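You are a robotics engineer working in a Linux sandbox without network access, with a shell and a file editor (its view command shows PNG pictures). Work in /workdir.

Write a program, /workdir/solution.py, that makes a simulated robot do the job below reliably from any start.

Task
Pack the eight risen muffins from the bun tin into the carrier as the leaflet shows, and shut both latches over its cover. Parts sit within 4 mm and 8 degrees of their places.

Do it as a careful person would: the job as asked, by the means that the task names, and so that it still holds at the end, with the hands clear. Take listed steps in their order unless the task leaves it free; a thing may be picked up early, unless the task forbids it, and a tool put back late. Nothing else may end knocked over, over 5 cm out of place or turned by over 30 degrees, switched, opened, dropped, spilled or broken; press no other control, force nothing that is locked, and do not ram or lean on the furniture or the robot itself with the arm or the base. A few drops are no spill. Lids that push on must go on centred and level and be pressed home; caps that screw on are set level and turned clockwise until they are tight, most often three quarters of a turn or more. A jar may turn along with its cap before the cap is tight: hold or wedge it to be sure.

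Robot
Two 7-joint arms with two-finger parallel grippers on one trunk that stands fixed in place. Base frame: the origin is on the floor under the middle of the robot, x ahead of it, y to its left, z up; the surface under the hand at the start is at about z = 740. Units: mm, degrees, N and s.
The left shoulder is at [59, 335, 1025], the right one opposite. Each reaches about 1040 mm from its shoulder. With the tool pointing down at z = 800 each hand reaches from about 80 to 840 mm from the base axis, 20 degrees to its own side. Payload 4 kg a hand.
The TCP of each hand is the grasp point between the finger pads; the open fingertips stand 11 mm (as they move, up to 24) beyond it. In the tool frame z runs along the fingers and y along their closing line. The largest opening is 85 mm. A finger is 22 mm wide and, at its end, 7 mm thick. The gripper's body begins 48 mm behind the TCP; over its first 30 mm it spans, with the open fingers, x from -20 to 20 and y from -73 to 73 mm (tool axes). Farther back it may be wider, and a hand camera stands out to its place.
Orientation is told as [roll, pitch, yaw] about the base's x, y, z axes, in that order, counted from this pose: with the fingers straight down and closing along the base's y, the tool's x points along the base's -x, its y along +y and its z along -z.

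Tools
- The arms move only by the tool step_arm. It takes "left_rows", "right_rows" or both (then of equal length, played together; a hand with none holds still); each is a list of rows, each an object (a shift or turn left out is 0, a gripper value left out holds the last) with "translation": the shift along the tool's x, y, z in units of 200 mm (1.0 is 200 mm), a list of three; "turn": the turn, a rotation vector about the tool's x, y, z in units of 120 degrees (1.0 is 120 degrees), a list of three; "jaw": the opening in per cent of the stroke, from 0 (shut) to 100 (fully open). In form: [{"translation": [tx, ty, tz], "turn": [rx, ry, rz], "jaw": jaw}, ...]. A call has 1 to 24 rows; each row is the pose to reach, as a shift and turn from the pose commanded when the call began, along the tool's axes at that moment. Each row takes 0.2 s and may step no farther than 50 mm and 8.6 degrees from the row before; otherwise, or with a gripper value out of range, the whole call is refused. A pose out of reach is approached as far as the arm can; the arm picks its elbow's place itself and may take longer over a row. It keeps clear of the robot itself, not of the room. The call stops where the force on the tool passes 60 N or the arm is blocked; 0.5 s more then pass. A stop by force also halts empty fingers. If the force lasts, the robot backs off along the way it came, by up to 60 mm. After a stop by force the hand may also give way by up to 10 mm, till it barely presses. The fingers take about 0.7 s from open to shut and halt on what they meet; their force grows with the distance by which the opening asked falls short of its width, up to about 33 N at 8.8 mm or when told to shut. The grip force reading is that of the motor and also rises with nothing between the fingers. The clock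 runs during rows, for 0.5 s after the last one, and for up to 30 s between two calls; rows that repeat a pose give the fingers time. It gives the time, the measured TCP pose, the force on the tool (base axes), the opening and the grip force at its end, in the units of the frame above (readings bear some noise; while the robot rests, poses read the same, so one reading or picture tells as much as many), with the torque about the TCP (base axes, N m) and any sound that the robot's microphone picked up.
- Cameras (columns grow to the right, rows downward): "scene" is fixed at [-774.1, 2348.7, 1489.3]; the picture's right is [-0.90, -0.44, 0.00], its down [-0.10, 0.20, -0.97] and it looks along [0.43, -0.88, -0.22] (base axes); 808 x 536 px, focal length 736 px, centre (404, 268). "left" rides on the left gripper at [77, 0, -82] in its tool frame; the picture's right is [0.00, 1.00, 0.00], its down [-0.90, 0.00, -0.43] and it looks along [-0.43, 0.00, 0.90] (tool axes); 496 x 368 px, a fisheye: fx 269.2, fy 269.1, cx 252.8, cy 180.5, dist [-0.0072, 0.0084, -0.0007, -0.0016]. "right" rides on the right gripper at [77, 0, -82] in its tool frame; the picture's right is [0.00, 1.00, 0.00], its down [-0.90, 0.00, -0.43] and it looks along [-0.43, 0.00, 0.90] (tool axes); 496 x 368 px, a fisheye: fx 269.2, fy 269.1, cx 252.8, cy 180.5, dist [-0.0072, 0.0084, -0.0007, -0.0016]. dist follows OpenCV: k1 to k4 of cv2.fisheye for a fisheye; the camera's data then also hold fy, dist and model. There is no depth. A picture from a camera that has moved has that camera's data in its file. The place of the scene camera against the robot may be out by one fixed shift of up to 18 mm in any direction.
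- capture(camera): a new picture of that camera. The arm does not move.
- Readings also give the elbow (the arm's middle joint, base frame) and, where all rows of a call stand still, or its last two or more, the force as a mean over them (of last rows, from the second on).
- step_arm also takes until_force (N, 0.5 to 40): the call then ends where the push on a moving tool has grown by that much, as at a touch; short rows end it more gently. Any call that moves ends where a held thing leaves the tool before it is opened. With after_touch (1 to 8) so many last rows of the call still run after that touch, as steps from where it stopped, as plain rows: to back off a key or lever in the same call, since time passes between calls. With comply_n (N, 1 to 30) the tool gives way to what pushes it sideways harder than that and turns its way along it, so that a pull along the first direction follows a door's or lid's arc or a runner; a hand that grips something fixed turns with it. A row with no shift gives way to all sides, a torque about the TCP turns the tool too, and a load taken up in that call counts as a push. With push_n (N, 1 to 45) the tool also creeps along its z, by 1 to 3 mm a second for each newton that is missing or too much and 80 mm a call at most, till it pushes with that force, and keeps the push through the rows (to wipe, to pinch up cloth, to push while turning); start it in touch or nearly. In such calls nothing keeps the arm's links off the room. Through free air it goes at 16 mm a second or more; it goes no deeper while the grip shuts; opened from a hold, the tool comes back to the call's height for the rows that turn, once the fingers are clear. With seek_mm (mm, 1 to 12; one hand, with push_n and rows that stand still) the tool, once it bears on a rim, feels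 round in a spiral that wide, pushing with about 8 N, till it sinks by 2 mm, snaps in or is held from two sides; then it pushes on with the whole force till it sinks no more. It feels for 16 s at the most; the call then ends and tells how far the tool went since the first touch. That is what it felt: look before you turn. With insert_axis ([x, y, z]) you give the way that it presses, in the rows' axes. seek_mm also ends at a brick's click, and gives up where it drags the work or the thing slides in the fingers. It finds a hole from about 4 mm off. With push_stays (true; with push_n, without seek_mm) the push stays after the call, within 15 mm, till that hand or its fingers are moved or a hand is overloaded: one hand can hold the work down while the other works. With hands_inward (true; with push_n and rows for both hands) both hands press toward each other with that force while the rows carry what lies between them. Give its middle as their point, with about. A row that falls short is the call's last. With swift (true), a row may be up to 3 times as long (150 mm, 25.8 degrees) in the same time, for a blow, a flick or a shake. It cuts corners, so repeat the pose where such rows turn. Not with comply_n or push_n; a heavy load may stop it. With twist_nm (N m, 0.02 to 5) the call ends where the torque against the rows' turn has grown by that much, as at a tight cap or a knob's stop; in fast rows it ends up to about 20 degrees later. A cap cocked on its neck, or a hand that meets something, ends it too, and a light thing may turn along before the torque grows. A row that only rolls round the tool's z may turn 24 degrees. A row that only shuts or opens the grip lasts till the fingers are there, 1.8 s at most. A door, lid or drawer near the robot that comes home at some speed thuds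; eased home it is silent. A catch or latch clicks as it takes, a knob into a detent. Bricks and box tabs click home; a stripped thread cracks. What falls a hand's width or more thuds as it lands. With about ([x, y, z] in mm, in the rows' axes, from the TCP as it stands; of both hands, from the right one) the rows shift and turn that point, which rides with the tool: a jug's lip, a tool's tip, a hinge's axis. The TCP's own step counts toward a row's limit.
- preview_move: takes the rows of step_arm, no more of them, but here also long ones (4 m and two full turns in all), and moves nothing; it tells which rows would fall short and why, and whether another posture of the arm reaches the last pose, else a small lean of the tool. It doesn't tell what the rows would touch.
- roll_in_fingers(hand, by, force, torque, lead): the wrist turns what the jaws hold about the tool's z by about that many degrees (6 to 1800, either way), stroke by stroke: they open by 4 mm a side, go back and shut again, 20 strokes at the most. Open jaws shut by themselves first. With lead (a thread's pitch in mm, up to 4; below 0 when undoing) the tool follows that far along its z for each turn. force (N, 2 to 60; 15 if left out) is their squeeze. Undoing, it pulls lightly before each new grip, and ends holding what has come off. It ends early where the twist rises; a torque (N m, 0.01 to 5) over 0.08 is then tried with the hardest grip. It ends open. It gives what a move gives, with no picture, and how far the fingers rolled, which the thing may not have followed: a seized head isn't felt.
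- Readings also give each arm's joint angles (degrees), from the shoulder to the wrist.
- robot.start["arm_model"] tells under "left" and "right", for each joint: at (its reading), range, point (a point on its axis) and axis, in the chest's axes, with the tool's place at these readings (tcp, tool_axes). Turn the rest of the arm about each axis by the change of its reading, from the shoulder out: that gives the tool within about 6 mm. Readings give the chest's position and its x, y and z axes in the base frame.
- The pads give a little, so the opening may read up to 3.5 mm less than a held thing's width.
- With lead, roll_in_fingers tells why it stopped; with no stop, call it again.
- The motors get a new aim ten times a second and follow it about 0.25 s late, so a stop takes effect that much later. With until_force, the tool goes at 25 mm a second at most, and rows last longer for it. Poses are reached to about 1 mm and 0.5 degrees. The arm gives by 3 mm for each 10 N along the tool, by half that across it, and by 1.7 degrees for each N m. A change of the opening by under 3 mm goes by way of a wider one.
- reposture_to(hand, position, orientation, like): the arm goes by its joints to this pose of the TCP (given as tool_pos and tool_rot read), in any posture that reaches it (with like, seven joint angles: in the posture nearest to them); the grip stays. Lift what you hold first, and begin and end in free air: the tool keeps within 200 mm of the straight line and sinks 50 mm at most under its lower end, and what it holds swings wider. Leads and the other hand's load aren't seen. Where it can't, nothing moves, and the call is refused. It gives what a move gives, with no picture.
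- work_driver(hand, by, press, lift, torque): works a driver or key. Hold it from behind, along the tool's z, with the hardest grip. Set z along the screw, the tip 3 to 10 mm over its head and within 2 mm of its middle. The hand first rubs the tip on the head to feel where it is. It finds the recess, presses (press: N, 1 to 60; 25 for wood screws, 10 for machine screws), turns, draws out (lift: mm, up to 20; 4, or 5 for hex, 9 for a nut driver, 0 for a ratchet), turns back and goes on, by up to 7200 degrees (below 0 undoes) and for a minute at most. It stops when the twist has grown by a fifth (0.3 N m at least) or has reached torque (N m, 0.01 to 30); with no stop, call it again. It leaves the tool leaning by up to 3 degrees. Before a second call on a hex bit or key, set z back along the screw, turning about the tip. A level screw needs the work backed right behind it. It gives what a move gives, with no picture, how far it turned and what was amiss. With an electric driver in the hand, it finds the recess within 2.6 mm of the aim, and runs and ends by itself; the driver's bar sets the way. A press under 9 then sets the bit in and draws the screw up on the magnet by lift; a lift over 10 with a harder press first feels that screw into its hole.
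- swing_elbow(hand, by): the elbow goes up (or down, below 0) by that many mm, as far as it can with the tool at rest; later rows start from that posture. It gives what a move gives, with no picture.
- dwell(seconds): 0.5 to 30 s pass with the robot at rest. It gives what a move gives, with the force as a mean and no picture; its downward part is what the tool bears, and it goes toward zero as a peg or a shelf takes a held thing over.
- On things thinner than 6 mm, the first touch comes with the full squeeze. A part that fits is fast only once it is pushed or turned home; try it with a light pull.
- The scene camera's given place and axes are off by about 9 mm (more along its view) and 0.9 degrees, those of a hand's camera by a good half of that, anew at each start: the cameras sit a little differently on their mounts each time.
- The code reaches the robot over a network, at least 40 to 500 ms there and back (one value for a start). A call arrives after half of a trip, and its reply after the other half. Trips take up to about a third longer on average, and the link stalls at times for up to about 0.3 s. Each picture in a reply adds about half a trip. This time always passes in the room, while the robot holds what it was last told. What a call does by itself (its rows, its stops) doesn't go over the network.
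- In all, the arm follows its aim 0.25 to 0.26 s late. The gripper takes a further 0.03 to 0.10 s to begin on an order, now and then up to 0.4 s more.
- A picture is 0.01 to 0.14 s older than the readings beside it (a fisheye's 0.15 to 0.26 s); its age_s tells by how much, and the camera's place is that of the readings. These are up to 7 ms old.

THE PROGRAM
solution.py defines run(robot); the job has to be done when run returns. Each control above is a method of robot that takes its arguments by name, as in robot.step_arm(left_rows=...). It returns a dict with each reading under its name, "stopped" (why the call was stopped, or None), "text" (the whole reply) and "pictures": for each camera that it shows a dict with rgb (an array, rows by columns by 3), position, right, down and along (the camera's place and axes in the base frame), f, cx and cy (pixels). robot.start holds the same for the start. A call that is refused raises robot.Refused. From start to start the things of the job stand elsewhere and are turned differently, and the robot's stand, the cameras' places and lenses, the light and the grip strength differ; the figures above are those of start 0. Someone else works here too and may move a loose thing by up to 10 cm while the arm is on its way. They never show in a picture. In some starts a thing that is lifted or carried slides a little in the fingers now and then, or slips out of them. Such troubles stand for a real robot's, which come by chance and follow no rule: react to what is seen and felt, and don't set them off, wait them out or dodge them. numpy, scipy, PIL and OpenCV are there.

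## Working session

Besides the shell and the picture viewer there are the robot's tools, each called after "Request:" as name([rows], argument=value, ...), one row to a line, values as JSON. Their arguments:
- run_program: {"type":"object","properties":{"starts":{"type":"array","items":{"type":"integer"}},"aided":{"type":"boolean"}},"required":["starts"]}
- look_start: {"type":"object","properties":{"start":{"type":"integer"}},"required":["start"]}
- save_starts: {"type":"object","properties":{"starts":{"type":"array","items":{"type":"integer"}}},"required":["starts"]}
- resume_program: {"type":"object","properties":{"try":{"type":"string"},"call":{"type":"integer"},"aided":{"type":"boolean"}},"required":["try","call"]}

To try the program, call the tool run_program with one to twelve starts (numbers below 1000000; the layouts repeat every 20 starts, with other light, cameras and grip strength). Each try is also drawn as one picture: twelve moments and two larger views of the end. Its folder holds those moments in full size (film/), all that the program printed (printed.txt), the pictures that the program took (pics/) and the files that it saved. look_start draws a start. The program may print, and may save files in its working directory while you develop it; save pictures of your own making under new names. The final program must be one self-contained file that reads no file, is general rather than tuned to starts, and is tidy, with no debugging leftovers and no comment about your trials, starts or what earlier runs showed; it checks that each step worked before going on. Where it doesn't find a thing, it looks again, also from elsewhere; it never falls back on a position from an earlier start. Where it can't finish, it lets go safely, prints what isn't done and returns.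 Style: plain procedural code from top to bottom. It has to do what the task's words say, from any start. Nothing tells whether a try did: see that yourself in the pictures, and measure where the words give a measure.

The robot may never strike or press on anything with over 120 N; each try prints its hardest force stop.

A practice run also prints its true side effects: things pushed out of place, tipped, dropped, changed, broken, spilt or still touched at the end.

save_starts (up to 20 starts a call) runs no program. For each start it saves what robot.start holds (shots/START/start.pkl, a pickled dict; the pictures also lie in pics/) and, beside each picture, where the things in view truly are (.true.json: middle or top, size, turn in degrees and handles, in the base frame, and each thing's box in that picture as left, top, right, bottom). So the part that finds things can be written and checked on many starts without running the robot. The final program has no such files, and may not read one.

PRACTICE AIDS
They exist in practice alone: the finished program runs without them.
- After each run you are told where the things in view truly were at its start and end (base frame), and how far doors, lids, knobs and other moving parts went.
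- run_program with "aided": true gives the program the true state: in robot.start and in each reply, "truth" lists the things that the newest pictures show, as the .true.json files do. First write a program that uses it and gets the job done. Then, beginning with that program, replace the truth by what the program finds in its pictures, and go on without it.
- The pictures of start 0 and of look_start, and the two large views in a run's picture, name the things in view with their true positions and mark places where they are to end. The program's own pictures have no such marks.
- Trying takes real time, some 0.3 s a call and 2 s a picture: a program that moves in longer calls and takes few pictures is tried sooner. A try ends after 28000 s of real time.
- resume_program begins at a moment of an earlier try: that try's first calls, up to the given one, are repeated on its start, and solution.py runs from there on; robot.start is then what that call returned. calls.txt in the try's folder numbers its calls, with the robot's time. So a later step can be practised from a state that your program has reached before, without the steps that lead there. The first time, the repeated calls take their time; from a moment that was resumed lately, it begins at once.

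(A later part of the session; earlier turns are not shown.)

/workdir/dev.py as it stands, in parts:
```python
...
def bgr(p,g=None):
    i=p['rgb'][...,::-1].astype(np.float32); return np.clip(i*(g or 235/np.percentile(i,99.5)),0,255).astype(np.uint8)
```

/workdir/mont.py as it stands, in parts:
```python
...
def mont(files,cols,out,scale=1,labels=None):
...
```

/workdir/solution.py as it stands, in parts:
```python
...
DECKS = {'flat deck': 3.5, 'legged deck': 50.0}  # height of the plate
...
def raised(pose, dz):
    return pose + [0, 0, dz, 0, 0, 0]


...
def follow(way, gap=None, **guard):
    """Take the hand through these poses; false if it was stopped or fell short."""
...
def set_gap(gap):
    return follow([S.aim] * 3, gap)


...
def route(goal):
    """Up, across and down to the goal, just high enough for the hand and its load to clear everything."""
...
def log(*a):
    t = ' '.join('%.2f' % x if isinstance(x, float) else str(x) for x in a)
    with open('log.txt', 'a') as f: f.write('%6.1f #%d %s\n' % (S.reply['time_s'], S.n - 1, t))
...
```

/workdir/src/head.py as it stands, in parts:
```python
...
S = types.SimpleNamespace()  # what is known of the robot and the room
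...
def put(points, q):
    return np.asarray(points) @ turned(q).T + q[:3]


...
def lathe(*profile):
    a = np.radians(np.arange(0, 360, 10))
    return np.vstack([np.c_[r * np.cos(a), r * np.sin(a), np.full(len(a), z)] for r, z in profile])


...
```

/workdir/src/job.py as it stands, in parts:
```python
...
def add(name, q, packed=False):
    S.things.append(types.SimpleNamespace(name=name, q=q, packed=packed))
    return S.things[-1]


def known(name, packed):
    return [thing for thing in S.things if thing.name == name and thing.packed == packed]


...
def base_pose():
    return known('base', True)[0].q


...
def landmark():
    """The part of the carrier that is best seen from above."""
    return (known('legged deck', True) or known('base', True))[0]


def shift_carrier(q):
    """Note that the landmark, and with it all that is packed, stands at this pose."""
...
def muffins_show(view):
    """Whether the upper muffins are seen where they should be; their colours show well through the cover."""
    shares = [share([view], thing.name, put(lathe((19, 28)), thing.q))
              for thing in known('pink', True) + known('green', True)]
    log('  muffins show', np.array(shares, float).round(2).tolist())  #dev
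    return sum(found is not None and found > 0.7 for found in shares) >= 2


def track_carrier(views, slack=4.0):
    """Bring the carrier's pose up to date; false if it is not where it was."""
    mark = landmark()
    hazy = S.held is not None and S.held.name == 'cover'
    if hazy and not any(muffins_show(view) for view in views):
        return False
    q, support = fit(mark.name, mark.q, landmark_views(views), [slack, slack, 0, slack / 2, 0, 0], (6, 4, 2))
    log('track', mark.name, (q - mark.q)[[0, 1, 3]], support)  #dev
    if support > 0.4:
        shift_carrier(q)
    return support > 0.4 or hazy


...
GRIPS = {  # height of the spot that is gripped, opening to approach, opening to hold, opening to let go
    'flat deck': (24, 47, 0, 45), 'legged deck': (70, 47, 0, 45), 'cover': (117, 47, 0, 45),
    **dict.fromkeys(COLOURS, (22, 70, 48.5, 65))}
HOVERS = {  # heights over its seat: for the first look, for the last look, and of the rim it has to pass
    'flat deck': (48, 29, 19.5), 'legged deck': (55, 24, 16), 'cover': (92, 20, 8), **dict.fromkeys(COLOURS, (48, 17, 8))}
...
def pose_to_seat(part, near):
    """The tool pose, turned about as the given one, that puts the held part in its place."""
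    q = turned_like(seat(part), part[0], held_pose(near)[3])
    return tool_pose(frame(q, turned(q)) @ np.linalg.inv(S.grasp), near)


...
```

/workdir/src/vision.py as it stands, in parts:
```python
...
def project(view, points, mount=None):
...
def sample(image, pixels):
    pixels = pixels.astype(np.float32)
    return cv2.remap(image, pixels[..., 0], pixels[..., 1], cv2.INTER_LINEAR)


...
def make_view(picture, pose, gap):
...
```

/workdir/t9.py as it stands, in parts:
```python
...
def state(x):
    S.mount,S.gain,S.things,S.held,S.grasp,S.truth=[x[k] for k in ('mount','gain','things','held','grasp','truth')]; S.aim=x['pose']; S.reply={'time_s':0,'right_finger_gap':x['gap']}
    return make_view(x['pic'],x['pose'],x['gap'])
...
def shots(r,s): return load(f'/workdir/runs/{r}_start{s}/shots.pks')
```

```bash
cd /workdir && sed -n 418,570p src/job.py; cat src/devtail.py; cat build.sh; cat ev.py; cat t9.py
```

```text
def transfer(part):
    """Bring one part from where it stands to its place in the carrier; false if something went wrong."""
    name, place = part[0], seat(part)
    loose = known(name, False)
    if not loose:
        return False
    thing = min(loose, key=lambda thing: apart(thing.q, base_pose()))
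    pitch, pick_yaw, end_yaw = plan(thing, place)
    if pick(thing, pitch, pick_yaw) and set_in(part, np.r_[place[:3], 0, pitch, end_yaw]):
        S.things.append(thing)
        thing.packed = name in COLOURS
        return True
    if S.held:
        put_back()
    return False


def pack(parts):
    """Do one step of the leaflet and check it; after a mishap, look at everything anew and go on."""
    missing = parts
    for attempt in range(7):
        went_well = all(transfer(part) for part in missing)
        missing = inspect(parts)
        if not missing:
            return
        if not went_well:
            survey(attempt)
    raise RuntimeError('could not seat: ' + ', '.join(part[0] for part in missing))


# ---------------------------------------------------------------- latches

def latch_pose(side, stance, opening, off=0.0):
    """The tool pose at which the side of the shut fingers bears on a latch that stands open by this angle.

    The stance is the tool's roll, its lean away from the cover, its yaw, and how far the fingers
    reach below the tip of the open latch. With off, the fingers stay that far from it."""
    roll, lean, yaw, overlap = stance
    outward, a = side * turned(base_pose())[:, 0], np.radians(opening)
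    facing = np.sign(np.cos(np.radians(yaw - bearing(outward))))
    lean, overlap = max(lean, np.interp(opening, [15, 60], [8, 0])), np.interp(opening, [20, 65], [11, overlap])
    pose = np.r_[0, 0, 0, roll, facing * lean, yaw]
    radius = off + 100.3 + 33 * np.sin(a) + 1.5 * np.cos(a) - overlap * np.tan(np.clip(a, 0, np.radians(lean)))
    edge = base_pose()[:3] + radius * outward + (7 + 33 * np.cos(a) - overlap) * UP
    return np.r_[edge - rot(pose) @ [11 * facing, 0, 24], pose[3:]]


def plan_latch(side):
    """Choose the stance for pushing a latch shut."""
    heading, best = bearing(side * turned(base_pose())[:, 0]), (np.inf, None)
    others = [thing for thing in S.things if thing.name != 'base']
    for roll, lean, yaw, overlap in itertools.product(
            range(-50, 51, 10), range(0, 26, 5), np.arange(heading % 180 - 540, 90, 180), (11, 7, 3.5)):
        stance = (roll, lean, yaw, overlap)
        cost = (abs(roll) + lean) / 20 + (11 - overlap) / 8 + 3 * (abs(wrap(yaw - heading)) < 90)
        if cost > best[0] or overlap + 22 * np.sin(np.radians(lean)) + 7 * np.sin(np.radians(abs(roll))) > 18:
            continue
        poses = [latch_pose(side, stance, *state) for state in ((65, 5), (30, 0), (0, 0))]
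        if all(reachable(pose, 165) for pose in poses + [raised(poses[0], 40)]):
            cost += crowding(poses, 0, others).max() * 2
            best = min(best, (cost, stance), key=lambda choice: choice[0])
    S.cost = best[0]  #dev
    if best[1] is None:
        raise RuntimeError('a latch is out of reach')
    return best[1]


def seen_open(view, side):
    """An open latch shows white where a shut one leaves the table or the tin in sight."""
    points = np.array([(side * u, v, 7 + (u - 100) * 0.47) for u in range(116, 128, 2) for v in range(-15, 16, 3)])
    white = share([view], 'white', put(points, base_pose()))
    log('latch white', side, white)  #dev
    return white is None or white > 0.55


def push_latch(side, attempt):
    """Swing one latch up against the cover with the shut fingers; true if it clicked."""
    overview()
    stance = plan_latch(side)
    log('latch', side, np.round(stance))  #dev
    away = np.r_[side * turned(base_pose())[:, 0], 0, 0, 0]
    start = latch_pose(side, stance, 65, (5, 8, 3.5, 11)[attempt])
    above = raised(start + 30 * np.tan(np.radians(stance[1])) * away, 30)
    travel(raised(above, 110), 0)
    if attempt == 0 and not seen_open(look(), side):  # the carrier has been moved
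        return False
    clicked = False
    if move(above, until_force=6) and feel_to((2 * above + start) / 3, 3, 4):
        feel_to(start, 3, 4)
    log('latch start', measured() - start, S.reply['right_ft_force'])  #dev
    if measured()[2] < start[2] + stance[3] - 2:
        for openings in [range(65, 13, -3), [12, 10], [8], [6], [4], [2], [0], [-2]]:
            free = follow([latch_pose(side, stance, opening) + S.error for opening in openings], until_force=6)
            clicked = 'click' in S.reply['text']
            if clicked or not free:
                break
        log('latch end', openings[-1], clicked, S.reply['right_ft_force'])  #dev
        move(S.aim + 5 * away, step=5, rest=0)
    move(within_reach(raised(S.aim, 110)), step=25, rest=0)
    return clicked


def look_at_latch(side):
    """A picture from straight above a latch, with the camera on the outer side of the hand."""
    place = put([side * 125, 0, 280], base_pose())
    easy = bearing(place - SHOULDER) - 150
    return look_from(place, 12, easy + np.clip(wrap(bearing(base_pose()[:3] - place) - easy), -130, 130))


def shut_latches():
    """Push each latch until it has clicked and is no longer seen open."""
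    sides = {1, -1}
    for attempt in range(4):
        sides = {side for side in sides if not push_latch(side, attempt)}
        sides |= {side for side in {1, -1} - sides if seen_open(look_at_latch(side), side)}
        if not sides:
            return
    raise RuntimeError('a latch does not shut')


# ---------------------------------------------------------------- the job

def run(robot):
    S.robot, S.reply = robot, robot.start
    S.mount, S.error = np.zeros(6), np.zeros(6)  # of the camera on the hand, and of the arm against its aim
    S.gain, S.things, S.held, S.aim = None, [], None, None
    to_do = ['flat deck', 'lower muffins', 'legged deck', 'upper muffins', 'cover', 'latches']
    try:
        get_ready()
        calibrate()
        for parts in STEPS:
            pack(parts)
            to_do.pop(0)
        shut_latches()
        print('Done: the muffins are packed and both latches are shut.')
    except (RuntimeError, robot.Refused) as trouble:
        print(f'Stopped ({trouble}). Not done: {", ".join(to_do)}.')
    try:
        if S.held:
            put_back()
        if S.aim is not None:
            move(within_reach(raised(S.aim, max(1050 - S.aim[2], 0))), 85)
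    except (RuntimeError, robot.Refused) as trouble:
        print(f'The hand could not be drawn clear ({trouble}).')


import pickle, traceback
np.set_printoptions(suppress=True, linewidth=250, precision=1)
S.scores = []
S.n = 0
S.truth = None
LOUD = ('stop', 'straighten', 'not there', 'refind', 'inspect rejects', 'error')
def log(*a):
    t = ' '.join('%.2f' % x if isinstance(x, float) else str(x) for x in a)
    with open('log.txt', 'a') as f: f.write('%6.1f #%d %s\n' % (S.reply['time_s'], S.n - 1, t))
NM = {'base': 'carrier base', 'cover': 'carrier cover'}
def check(name, q):
    T = [t for t in S.truth or [] if t['name'] == NM.get(name, name if 'deck' in name else f'small {name} muffin')]
    if T:
        t = min(T, key=lambda t: apart(q, t['centre']))
        c = put([0, 0, t['size'][2] / 2], q)
        log('   truth', name, (c - t['centre']) @ rot(S.aim), wrap(q[3] - t['yaw'], PERIOD[name]) if name in PERIOD else '', 'tilt', t.get('tilt'), np.hypot(*q[4:]))
LIMIT = 1100
def look():
    if S.reply['time_s'] > LIMIT: raise RuntimeError('dev time limit')
    r = S.robot.capture(camera='right'); pic = r['pictures']['right']; S.truth = r.get('truth')
    with open('shots.pks', 'ab') as f:
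        pickle.dump(dict(pic=pic, pose=measured(), gap=S.reply['right_finger_gap'], truth=S.truth, mount=S.mount, gain=S.gain, things=S.things, held=S.held,
                         grasp=getattr(S, 'grasp', None), joints=S.reply['right_joint angles'], time=S.reply['time_s']), f)
    S.n += 1
    return make_view(pic, measured(), S.reply['right_finger_gap'])
_run = run
def run(robot):
    try: _run(robot)
    except Exception:
        log('error', traceback.format_exc()); print(traceback.format_exc()[-600:])
cd /workdir
if [ "$1" = final ]; then cat src/head.py src/vision.py src/motion.py src/job.py | grep -v '#dev$' > solution.py
else cat src/head.py src/vision.py src/motion.py src/job.py src/devtail.py > solution.py; fi
python -m py_compile solution.py
import sys,glob,re
for f in sorted(glob.glob(f'/workdir/runs/{sys.argv[1]}_start*/log.txt'),key=lambda f:int(re.search(r'start(\d+)',f)[1])):
    L=open(f).read().splitlines(); print('==',f.split('/')[-2],L[-1][:12]); seen=set()
    for l in L:
        l=re.sub(r' +',' ',l); show=bool(re.search(r'stop|not there|refind|error|False|inject|Trace',l))
        m=re.search(r'grasp \[(.*?)\] \[(.*)\] (\S+)$',l)
        if m: show=max(abs(float(x)) for x in m[1].split())>2.3 or float(m[3])<0.45
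        m=re.search(r'(track|\d base) .*\[(.*?)\] (\S+)$',l)
        if m: show=max(abs(float(x)) for x in m[2].split())>3.5 or float(m[3])<0.5 and m[1]=='track'
        m=re.search(r'touch .*? \[(.*?)\]',l)
        if m: d=[float(x) for x in m[1].split()]; show=abs(d[2])>2.2
        m=re.search(r'latch start \[(.*?)\]',l)
        if m: show=float(m[1].split()[2])>1.5
        m=re.search(r'latch white \S+ (\S+)',l)
        if m: show=m[1]=='None' or 0.3<float(m[1])<0.8
        if ' things ' in l: n=l.split()[1]; show=n not in('#5','#9'); l=l[:20]
        if show: print('  ',l[:150])
from dev import *
import sys
exec(open('solution.py').read()); log=lambda *a:None
def state(x):
    S.mount,S.gain,S.things,S.held,S.grasp,S.truth=[x[k] for k in ('mount','gain','things','held','grasp','truth')]; S.aim=x['pose']; S.reply={'time_s':0,'right_finger_gap':x['gap']}
    return make_view(x['pic'],x['pose'],x['gap'])
def tq(x,n,near=None):
    T=[t for t in x['truth'] if t['name']==NM.get(n,n if 'deck' in n else f'small {n} muffin')]
    t=min(T,key=lambda t:apart(x['pose'] if near is None else near,t['centre']))
    return np.r_[t['centre'][:2],t['centre'][2]-{'cover':61,'flat deck':16,'legged deck':39,'base':11.5}.get(n,16.3),t['yaw'],0,0],t
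def draw(v,n,q,half=None,sc=1,reach=3):
    pts,px,nm,_=edges(v,n,q,reach); c=project(v,put(OUTLINES[n][1].mean(0),q)); im=bgr(v)
    M=np.array([[sc,0,sc*(half-c[0])],[0,sc,sc*(half-c[1])]]) if half else np.eye(3)[:2]*sc
    im=cv2.warpAffine(im,M,(int(2*half*sc),)*2 if half else (int(496*sc),int(368*sc)),flags=cv2.INTER_CUBIC)
    for p in px[::2]: cv2.circle(im,tuple((M@[*p,1]).round().astype(int)),1,(0,255,255),-1)
    for p in project(v,put(pts,q))[1::2] if len(pts) else []: cv2.circle(im,tuple((M@[*p,1]).round().astype(int)),1,(255,0,0),-1)
    return im
def shots(r,s): return load(f'/workdir/runs/{r}_start{s}/shots.pks')
```

View /workdir/start0/pics/000_scene.png

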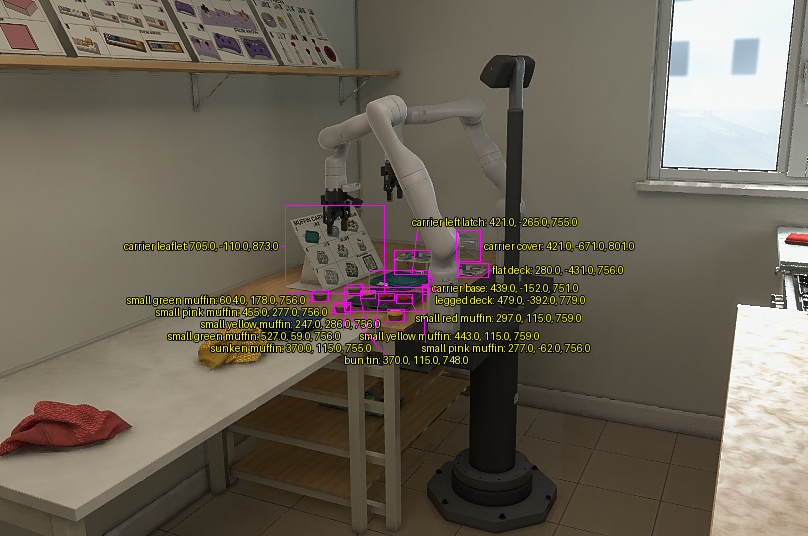

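```bash
cd /workdir && cat dev.py; cat mont.py | head -30; grep -h "muffins show" runs/017_start*/log.txt | awk '{$1="";$2="";print}' | sort | uniq -c | sort -k1,1nr | head -70; ls runs/017_start41 runs/017_start41/pics | head -30
```

```text
import pickle,glob,numpy as np,cv2
from mont import mont
def load(f):
    o=[]
    with open(f,'rb') as h:
        try:
            while 1:o.append(pickle.load(h))
        except EOFError: return o
SETS={int(f.split('start')[1].split('/')[0]):f for f in sorted(glob.glob('/workdir/runs/009*/shots.pks'))+sorted(glob.glob('/workdir/runs/010*/shots.pks'))}
def truth(sh):
    T={}
    for x in sh:
        for t in x['truth'] or []: T[t['name'],tuple(t['centre'])]=t
    return list(T.values())
def bgr(p,g=None):
    i=p['rgb'][...,::-1].astype(np.float32); return np.clip(i*(g or 235/np.percentile(i,99.5)),0,255).astype(np.uint8)
import sys,cv2,numpy as np
def mont(files,cols,out,scale=1,labels=None):
    ims=[cv2.imread(f) if isinstance(f,str) else f for f in files]
    ims=[cv2.resize(i,None,fx=scale,fy=scale,interpolation=cv2.INTER_CUBIC if scale>1 else cv2.INTER_AREA) for i in ims]
    h=max(i.shape[0] for i in ims);w=max(i.shape[1] for i in ims)
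    rows=(len(ims)+cols-1)//cols
    M=np.zeros((rows*h,cols*w,3),np.uint8)
    for k,i in enumerate(ims):
        if i.ndim==2: i=cv2.cvtColor(i,cv2.COLOR_GRAY2BGR)
        i=i.copy()
        if labels: cv2.putText(i,str(labels[k]),(3,14),0,0.5,(0,255,255),1)
        M[k//cols*h:k//cols*h+i.shape[0],k%cols*w:k%cols*w+i.shape[1]]=i
    cv2.imwrite(out,M)
if __name__=='__main__':
    f=sys.argv[4:]
    mont(f,int(sys.argv[2]),sys.argv[1],float(sys.argv[3]),[x[-28:] for x in f])
     18   muffins show [0.0, 1.0, 1.0, 0.0]
      2   muffins show [1.0, 0.8, 1.0, 1.0]
      2   muffins show [1.0, 0.95, 0.98, 1.0]
      2   muffins show [1.0, 1.0, 1.0, 1.0]
      1   muffins show [0.0, 1.0, 0.78, 0.0]
      1   muffins show [0.85, 0.95, 0.91, 1.0]
      1   muffins show [0.86, 0.92, 0.85, 1.0]
      1   muffins show [0.94, 1.0, 0.73, 0.35]
      1   muffins show [0.95, 0.73, 0.68, 0.99]
      1   muffins show [0.96, 0.98, 0.74, 1.0]
      1   muffins show [0.97, 0.89, 0.82, 1.0]
      1   muffins show [0.99, 1.0, 0.99, 1.0]
      1   muffins show [1.0, 0.0, 0.98, 0.54]
      1   muffins show [1.0, 0.29, 0.55, 0.51]
      1   muffins show [1.0, 0.29, 0.58, 0.41]
      1   muffins show [1.0, 0.3, 0.61, 0.53]
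      1   muffins show [1.0, 0.31, 0.58, 0.52]
      1   muffins show [1.0, 0.31, 0.58, 0.53]
      1   muffins show [1.0, 0.32, 0.56, 0.41]
      1   muffins show [1.0, 0.32, 0.58, 0.67]
      1   muffins show [1.0, 0.32, 0.59, 0.55]
      1   muffins show [1.0, 0.33, 0.53, 0.4]
      1   muffins show [1.0, 0.33, 0.55, nan]
      1   muffins show [1.0, 0.33, 0.58, 0.53]
      1   muffins show [1.0, 0.33, 0.58, 0.68]
      1   muffins show [1.0, 0.34, 0.56, 0.41]
      1   muffins show [1.0, 0.34, 0.57, 0.52]
      1   muffins show [1.0, 0.35, 0.6, 0.61]
      1   muffins show [1.0, 0.36, 0.58, 0.55]
      1   muffins show [1.0, 0.37, 0.61, 0.64]
      1   muffins show [1.0, 0.38, 0.59, 0.57]
      1   muffins show [1.0, 0.51, 0.62, 0.76]
      1   muffins show [1.0, 0.54, 0.25, 0.02]
      1   muffins show [1.0, 0.67, 0.84, 1.0]
      1   muffins show [1.0, 0.71, 0.31, 0.08]
      1   muffins show [1.0, 0.76, 0.88, 1.0]
      1   muffins show [1.0, 0.77, 0.96, 1.0]
      1   muffins show [1.0, 0.78, 1.0, 1.0]
      1   muffins show [1.0, 0.8, 0.92, 1.0]
      1   muffins show [1.0, 0.83, 0.92, 1.0]
      1   muffins show [1.0, 0.83, 1.0, 1.0]
      1   muffins show [1.0, 0.84, 1.0, 1.0]
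      1   muffins show [1.0, 0.86, 0.89, 1.0]
      1   muffins show [1.0, 0.86, 0.93, 1.0]
      1   muffins show [1.0, 0.87, 1.0, 1.0]
      1   muffins show [1.0, 0.89, 0.47, 0.9]
      1   muffins show [1.0, 0.89, 0.95, 1.0]
      1   muffins show [1.0, 0.89, 1.0, 0.99]
      1   muffins show [1.0, 0.89, 1.0, 1.0]
      1   muffins show [1.0, 0.9, 0.89, 1.0]
      1   muffins show [1.0, 0.93, 0.98, 1.0]
      1   muffins show [1.0, 0.94, 0.95, 1.0]
      1   muffins show [1.0, 0.96, 1.0, 0.99]
      1   muffins show [1.0, 0.96, 1.0, 1.0]
      1   muffins show [1.0, 0.99, 0.9, 0.66]
      1   muffins show [1.0, 1.0, 0.61, 0.99]
      1   muffins show [1.0, 1.0, 0.67, 1.0]
      1   muffins show [1.0, 1.0, 0.86, 1.0]
      1   muffins show [1.0, 1.0, 0.92, 1.0]
      1   muffins show [1.0, 1.0, 0.93, 0.67]
      1   muffins show [1.0, 1.0, 0.99, 1.0]
runs/017_start41:
calls.txt
film
film.png
log.txt
pics
printed.txt
shots.pks
solution.py

runs/017_start41/pics:
000_left.json
000_left.png
000_right.json
000_right.png
000_scene.json
000_scene.png
006_right.json
006_right.png
010_right.json
010_right.png
014_right.json
014_right.png
018_right.json
018_right.png
022_right.json
022_right.png
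025_right.json
025_right.png
029_right.json
```

```bash
cd /workdir && cat > t13.py <<'EOF'
exec(open('t9.py').read())
ims=[]
for s in (41,47,48,53,55,59,62,63,65,69,71,72):
    X=shots('017',s)
    v0=state(X[12]); lf=[t for t in S.things if t.name=='leaflet'][0]
    # rectify the leaflet from the best view
    best=None
    u,w=np.meshgrid(np.linspace(212,-212,424),np.linspace(297,0,297))
    P=put(np.c_[(w*np.sin(np.radians(26.5))).ravel(),u.ravel(),(w*np.cos(np.radians(26.5))).ravel()],lf.q).reshape(297,424,3)
    for x in X:
        v=make_view(x['pic'],x['pose'],x['gap'])
        px=project(v,P[::10,::10]); sc=sample(v['seen'],px).mean()*np.sqrt(cv2.contourArea(cv2.convexHull(px.reshape(-1,2).astype(np.float32))))*sample(v['seen'],px).mean()**3
        if x['held'] is None and (best is None or sc>best[0]): best=(sc,v)
    v=best[1]; im=sample(bgr(v),project(v,P)); cv2.putText(im,str(s),(5,290),0,0.7,(0,0,255),2); ims.append(im)
cv2.imwrite('v/a.png',np.vstack([np.hstack(ims[i:i+4]) for i in (0,4,8)]))
EOF
python t13.py
```

```text
(no output)
```

View /workdir/v/a.png

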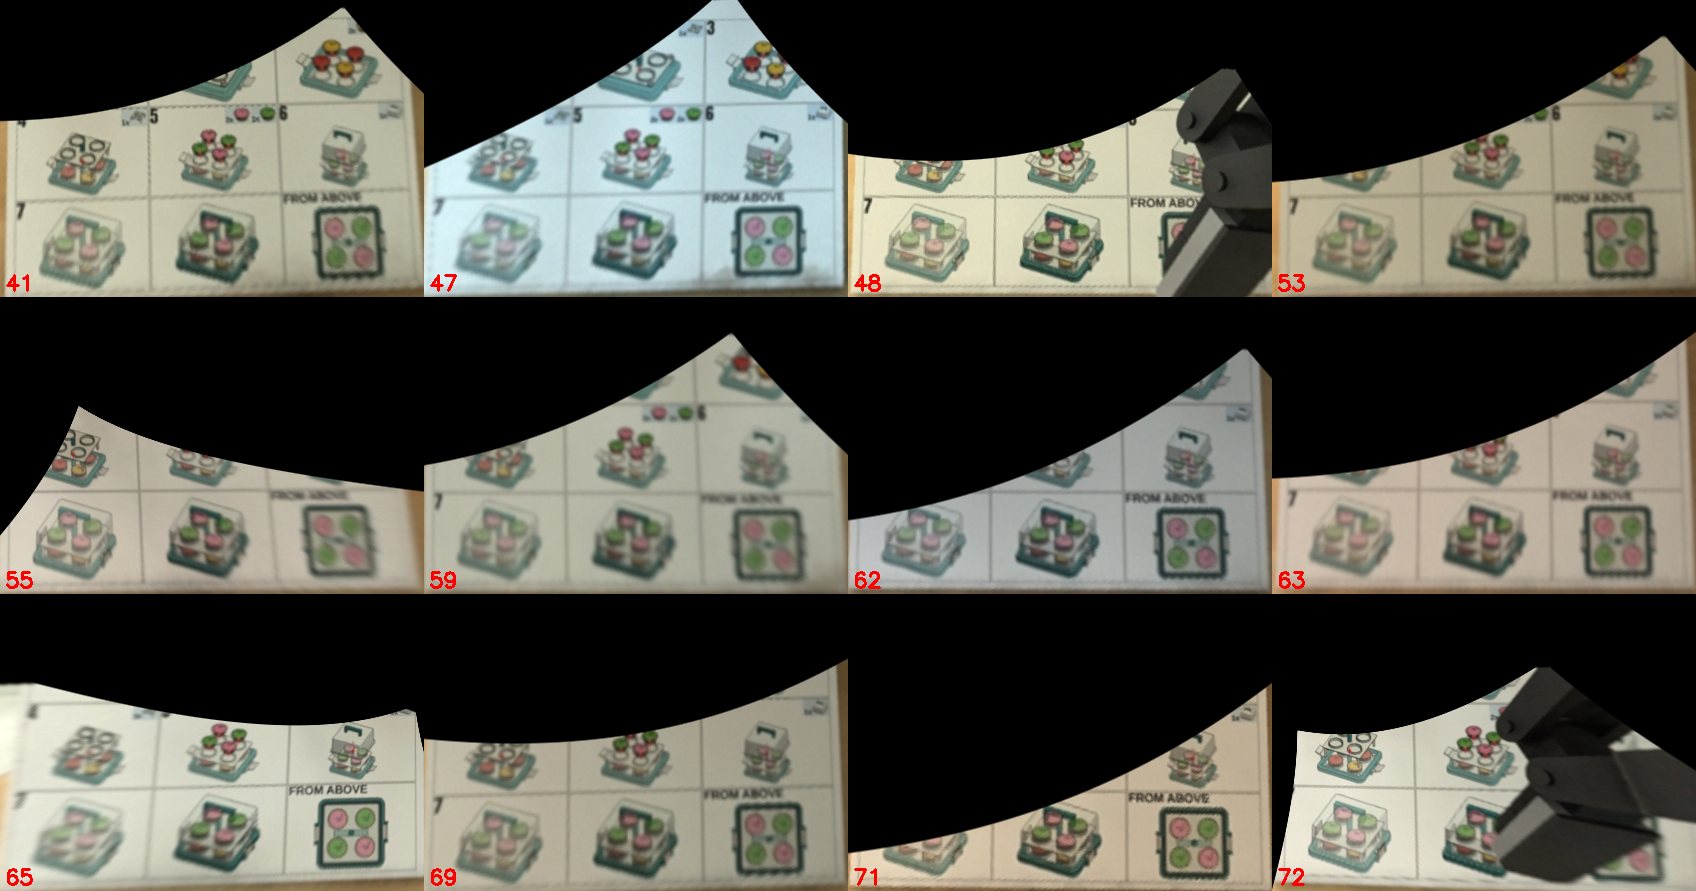

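```bash
cd /workdir && grep -n -A14 "pick cover" runs/017_start41/log.txt | head -40; cat > t13.py <<'EOF'
exec(open('t9.py').read())
X=shots('017',41)
idx=[i for i,x in enumerate(X) if x['held'] is not None and x['held'].name=='cover'][:4]
ims=[]
for i in idx:
    v=state(X[i]); im=cv2.resize(bgr(v),None,fx=1.6,fy=1.6)
    for t in known('pink',True)+known('green',True):
        for p in project(v,put(lathe((19,28)),t.q)): cv2.circle(im,tuple((p*1.6).round().astype(int)),1,(0,255,255),-1)
    ims.append(im)
mont(ims,2,'v/a.png',1,idx)
EOF
python t13.py
```

```text
80: 426.6 #59 pick cover (0, -164) [ 0.6 -2.2  0.  -0.4  0.   0. ] 0.83
81- 438.7 #60 grasp [ 0.4 -0.3 -0.9] [0. 0. 0.] 0.71
82- 438.7 #60   muffins show [1.0, 0.86, 0.93, 1.0]
83- 438.7 #60 track legged deck [-0.1 -0.1 -0. ] 0.97
84- 445.0 #61 grasp [ 0.5 -0.1  0.2] [0. 0. 0.] 0.81
85- 445.0 #61   muffins show [1.0, 0.3, 0.61, 0.53]
86- 451.6 #63   muffins show [0.0, 1.0, 1.0, 0.0]
87- 451.6 #63 track legged deck [ 0.1  0.  -0. ] 0.83
88- 454.4 #64 grasp [ 0.6 -0.4 -1.1] [0. 0. 0.] 0.78
89- 454.4 #64   muffins show [1.0, 0.95, 0.98, 1.0]
90- 454.4 #64 track legged deck [0.2 0.  0.1] 0.95
91- 460.9 #65 grasp [ 0.4 -0.1  0.1] [0. 0. 0.] 0.78
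92- 460.9 #65   muffins show [1.0, 0.33, 0.58, 0.68]
93- 467.5 #67   muffins show [0.0, 1.0, 1.0, 0.0]
94- 467.5 #67 track legged deck [-0.3  0.3  0.1] 0.78
--
127: 600.4 #93 pick cover (0, -164) [ 0.3 -2.7  0.  -0.1  0.   0. ] 0.84
128- 612.6 #94 grasp [ 0.4 -0.1 -1.4] [0. 0. 0.] 0.82
129- 612.6 #94   muffins show [1.0, 0.95, 0.98, 1.0]
130- 612.6 #94 track legged deck [-0.1 -0.2 -0.1] 0.98
131- 619.0 #95 grasp [ 0.6 -0.2 -0.1] [0. 0. 0.] 0.82
132- 619.0 #95   muffins show [1.0, 0.32, 0.56, 0.41]
133- 625.6 #97   muffins show [0.0, 1.0, 1.0, 0.0]
134- 625.6 #97 track legged deck [ 0.1 -0.   0.2] 0.85
135- 628.4 #98 grasp [ 0.4 -0.2 -1.1] [0. 0. 0.] 0.77
136- 628.4 #98   muffins show [1.0, 0.87, 1.0, 1.0]
137- 628.4 #98 track legged deck [ 0.   0.  -0.1] 0.97
138- 634.9 #99 grasp [ 0.5 -0.3 -0.1] [0. 0. 0.] 0.78
139- 634.9 #99   muffins show [1.0, 0.33, 0.58, 0.53]
140- 641.6 #101   muffins show [0.0, 1.0, 1.0, 0.0]
141- 641.6 #101 track legged deck [ 0.  -0.2  0.2] 0.89
--
175: 782.0 #127 pick cover (0, -164) [-3.6 -5.1  0.  -0.2  0.   0. ] 0.82
176- 794.4 #128 grasp [ 0.2 -0.3 -1.5] [0. 0. 0.] 0.76
177- 794.4 #128   muffins show [1.0, 0.94, 0.95, 1.0]
178- 794.4 #128 track legged deck [-0.1  0.1 -0. ] 0.98
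179- 800.9 #129 grasp [-0.2 -0.2 -0.4] [0. 0. 0.] 0.74
180- 800.9 #129   muffins show [1.0, 0.33, 0.53, 0.4]
181- 807.5 #131   muffins show [0.0, 1.0, 1.0, 0.0]
182- 807.5 #131 track legged deck [0.1 0.3 0.1] 0.70
```

View /workdir/v/a.png

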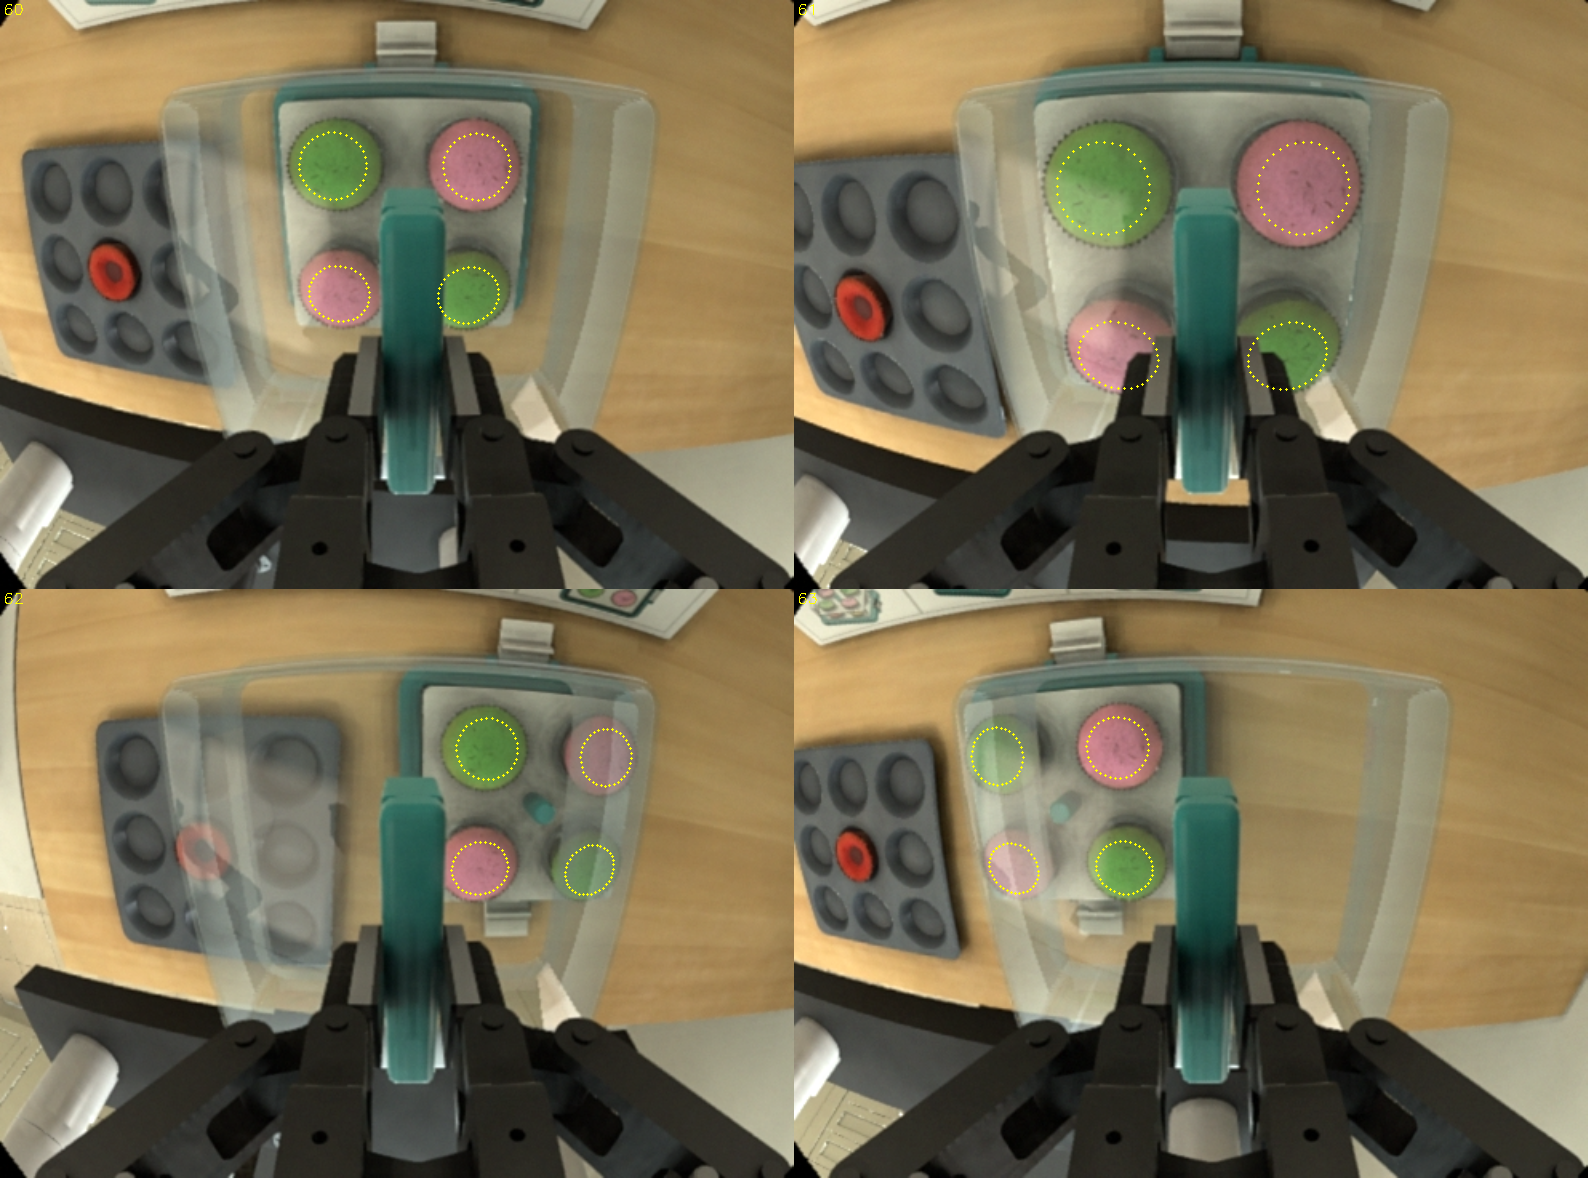

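```bash
cd /workdir && python - <<'EOF'
p='src/job.py'; s=open(p).read()
s=s.replace('''    """Whether the upper muffins are seen where they should be; their colours show well through the cover."""''','''    """Whether one of the upper muffins is seen right where it should be; glare on the cover may hide the others."""''')
s=s.replace('''    return sum(found is not None and found > 0.7 for found in shares) >= 2''','''    return any(found is not None and found > 0.8 for found in shares)''')
s=s.replace('''    if hazy and not any(muffins_show(view) for view in views):
        return False''','''    if hazy and S.held.q[2] > mark.q[2] + DECKS[mark.name] and not any(muffins_show(view) for view in views):
        return False''')
open(p,'w').write(s)
EOF
cat > src/inject.py <<'EOF'


# ---- test only: faults put in on purpose
LIMIT = 2600
_set_in, _push_latch = set_in, push_latch
S.done = set()
def fake_shift(why):
    a = S.rng.uniform(0, 2 * np.pi); d = S.rng.uniform(45, 85)
    q = landmark().q + [d * np.cos(a), d * np.sin(a), 0, S.rng.uniform(-12, 12), 0, 0]
    log('inject shift', why, q - landmark().q)
    shift_carrier(q)
def set_in(part, goal):
    if not hasattr(S, 'rng'): S.rng = np.random.default_rng(int(abs(base_pose()[0]) * 1000))
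    key = part[0]
    if key not in S.done and key in WHICH:
        S.done.add(key)
        if MODE == 'shift':
            fake_shift(key)
        else:
            way = route(raised(pose_to_seat(part, goal), HOVERS[key][0]))
            k = min(int(S.rng.integers(2, 6)), len(way) - 4)
            follow(way[:k]); log('inject drop', key, S.aim - S.picked)
            follow(way[k:k + 3], GRIPS[key][3]); set_gap(GRIPS[key][2])
    return _set_in(part, goal)
def push_latch(side, attempt):
    return _push_latch(side, attempt)
EOF
sh build.sh && cat src/inject.py >> solution.py && echo "MODE, WHICH = 'shift', ('flat deck','yellow','legged deck','green','cover')" >> solution.py && python -m py_compile solution.py && echo ok
```

```text
ok
```

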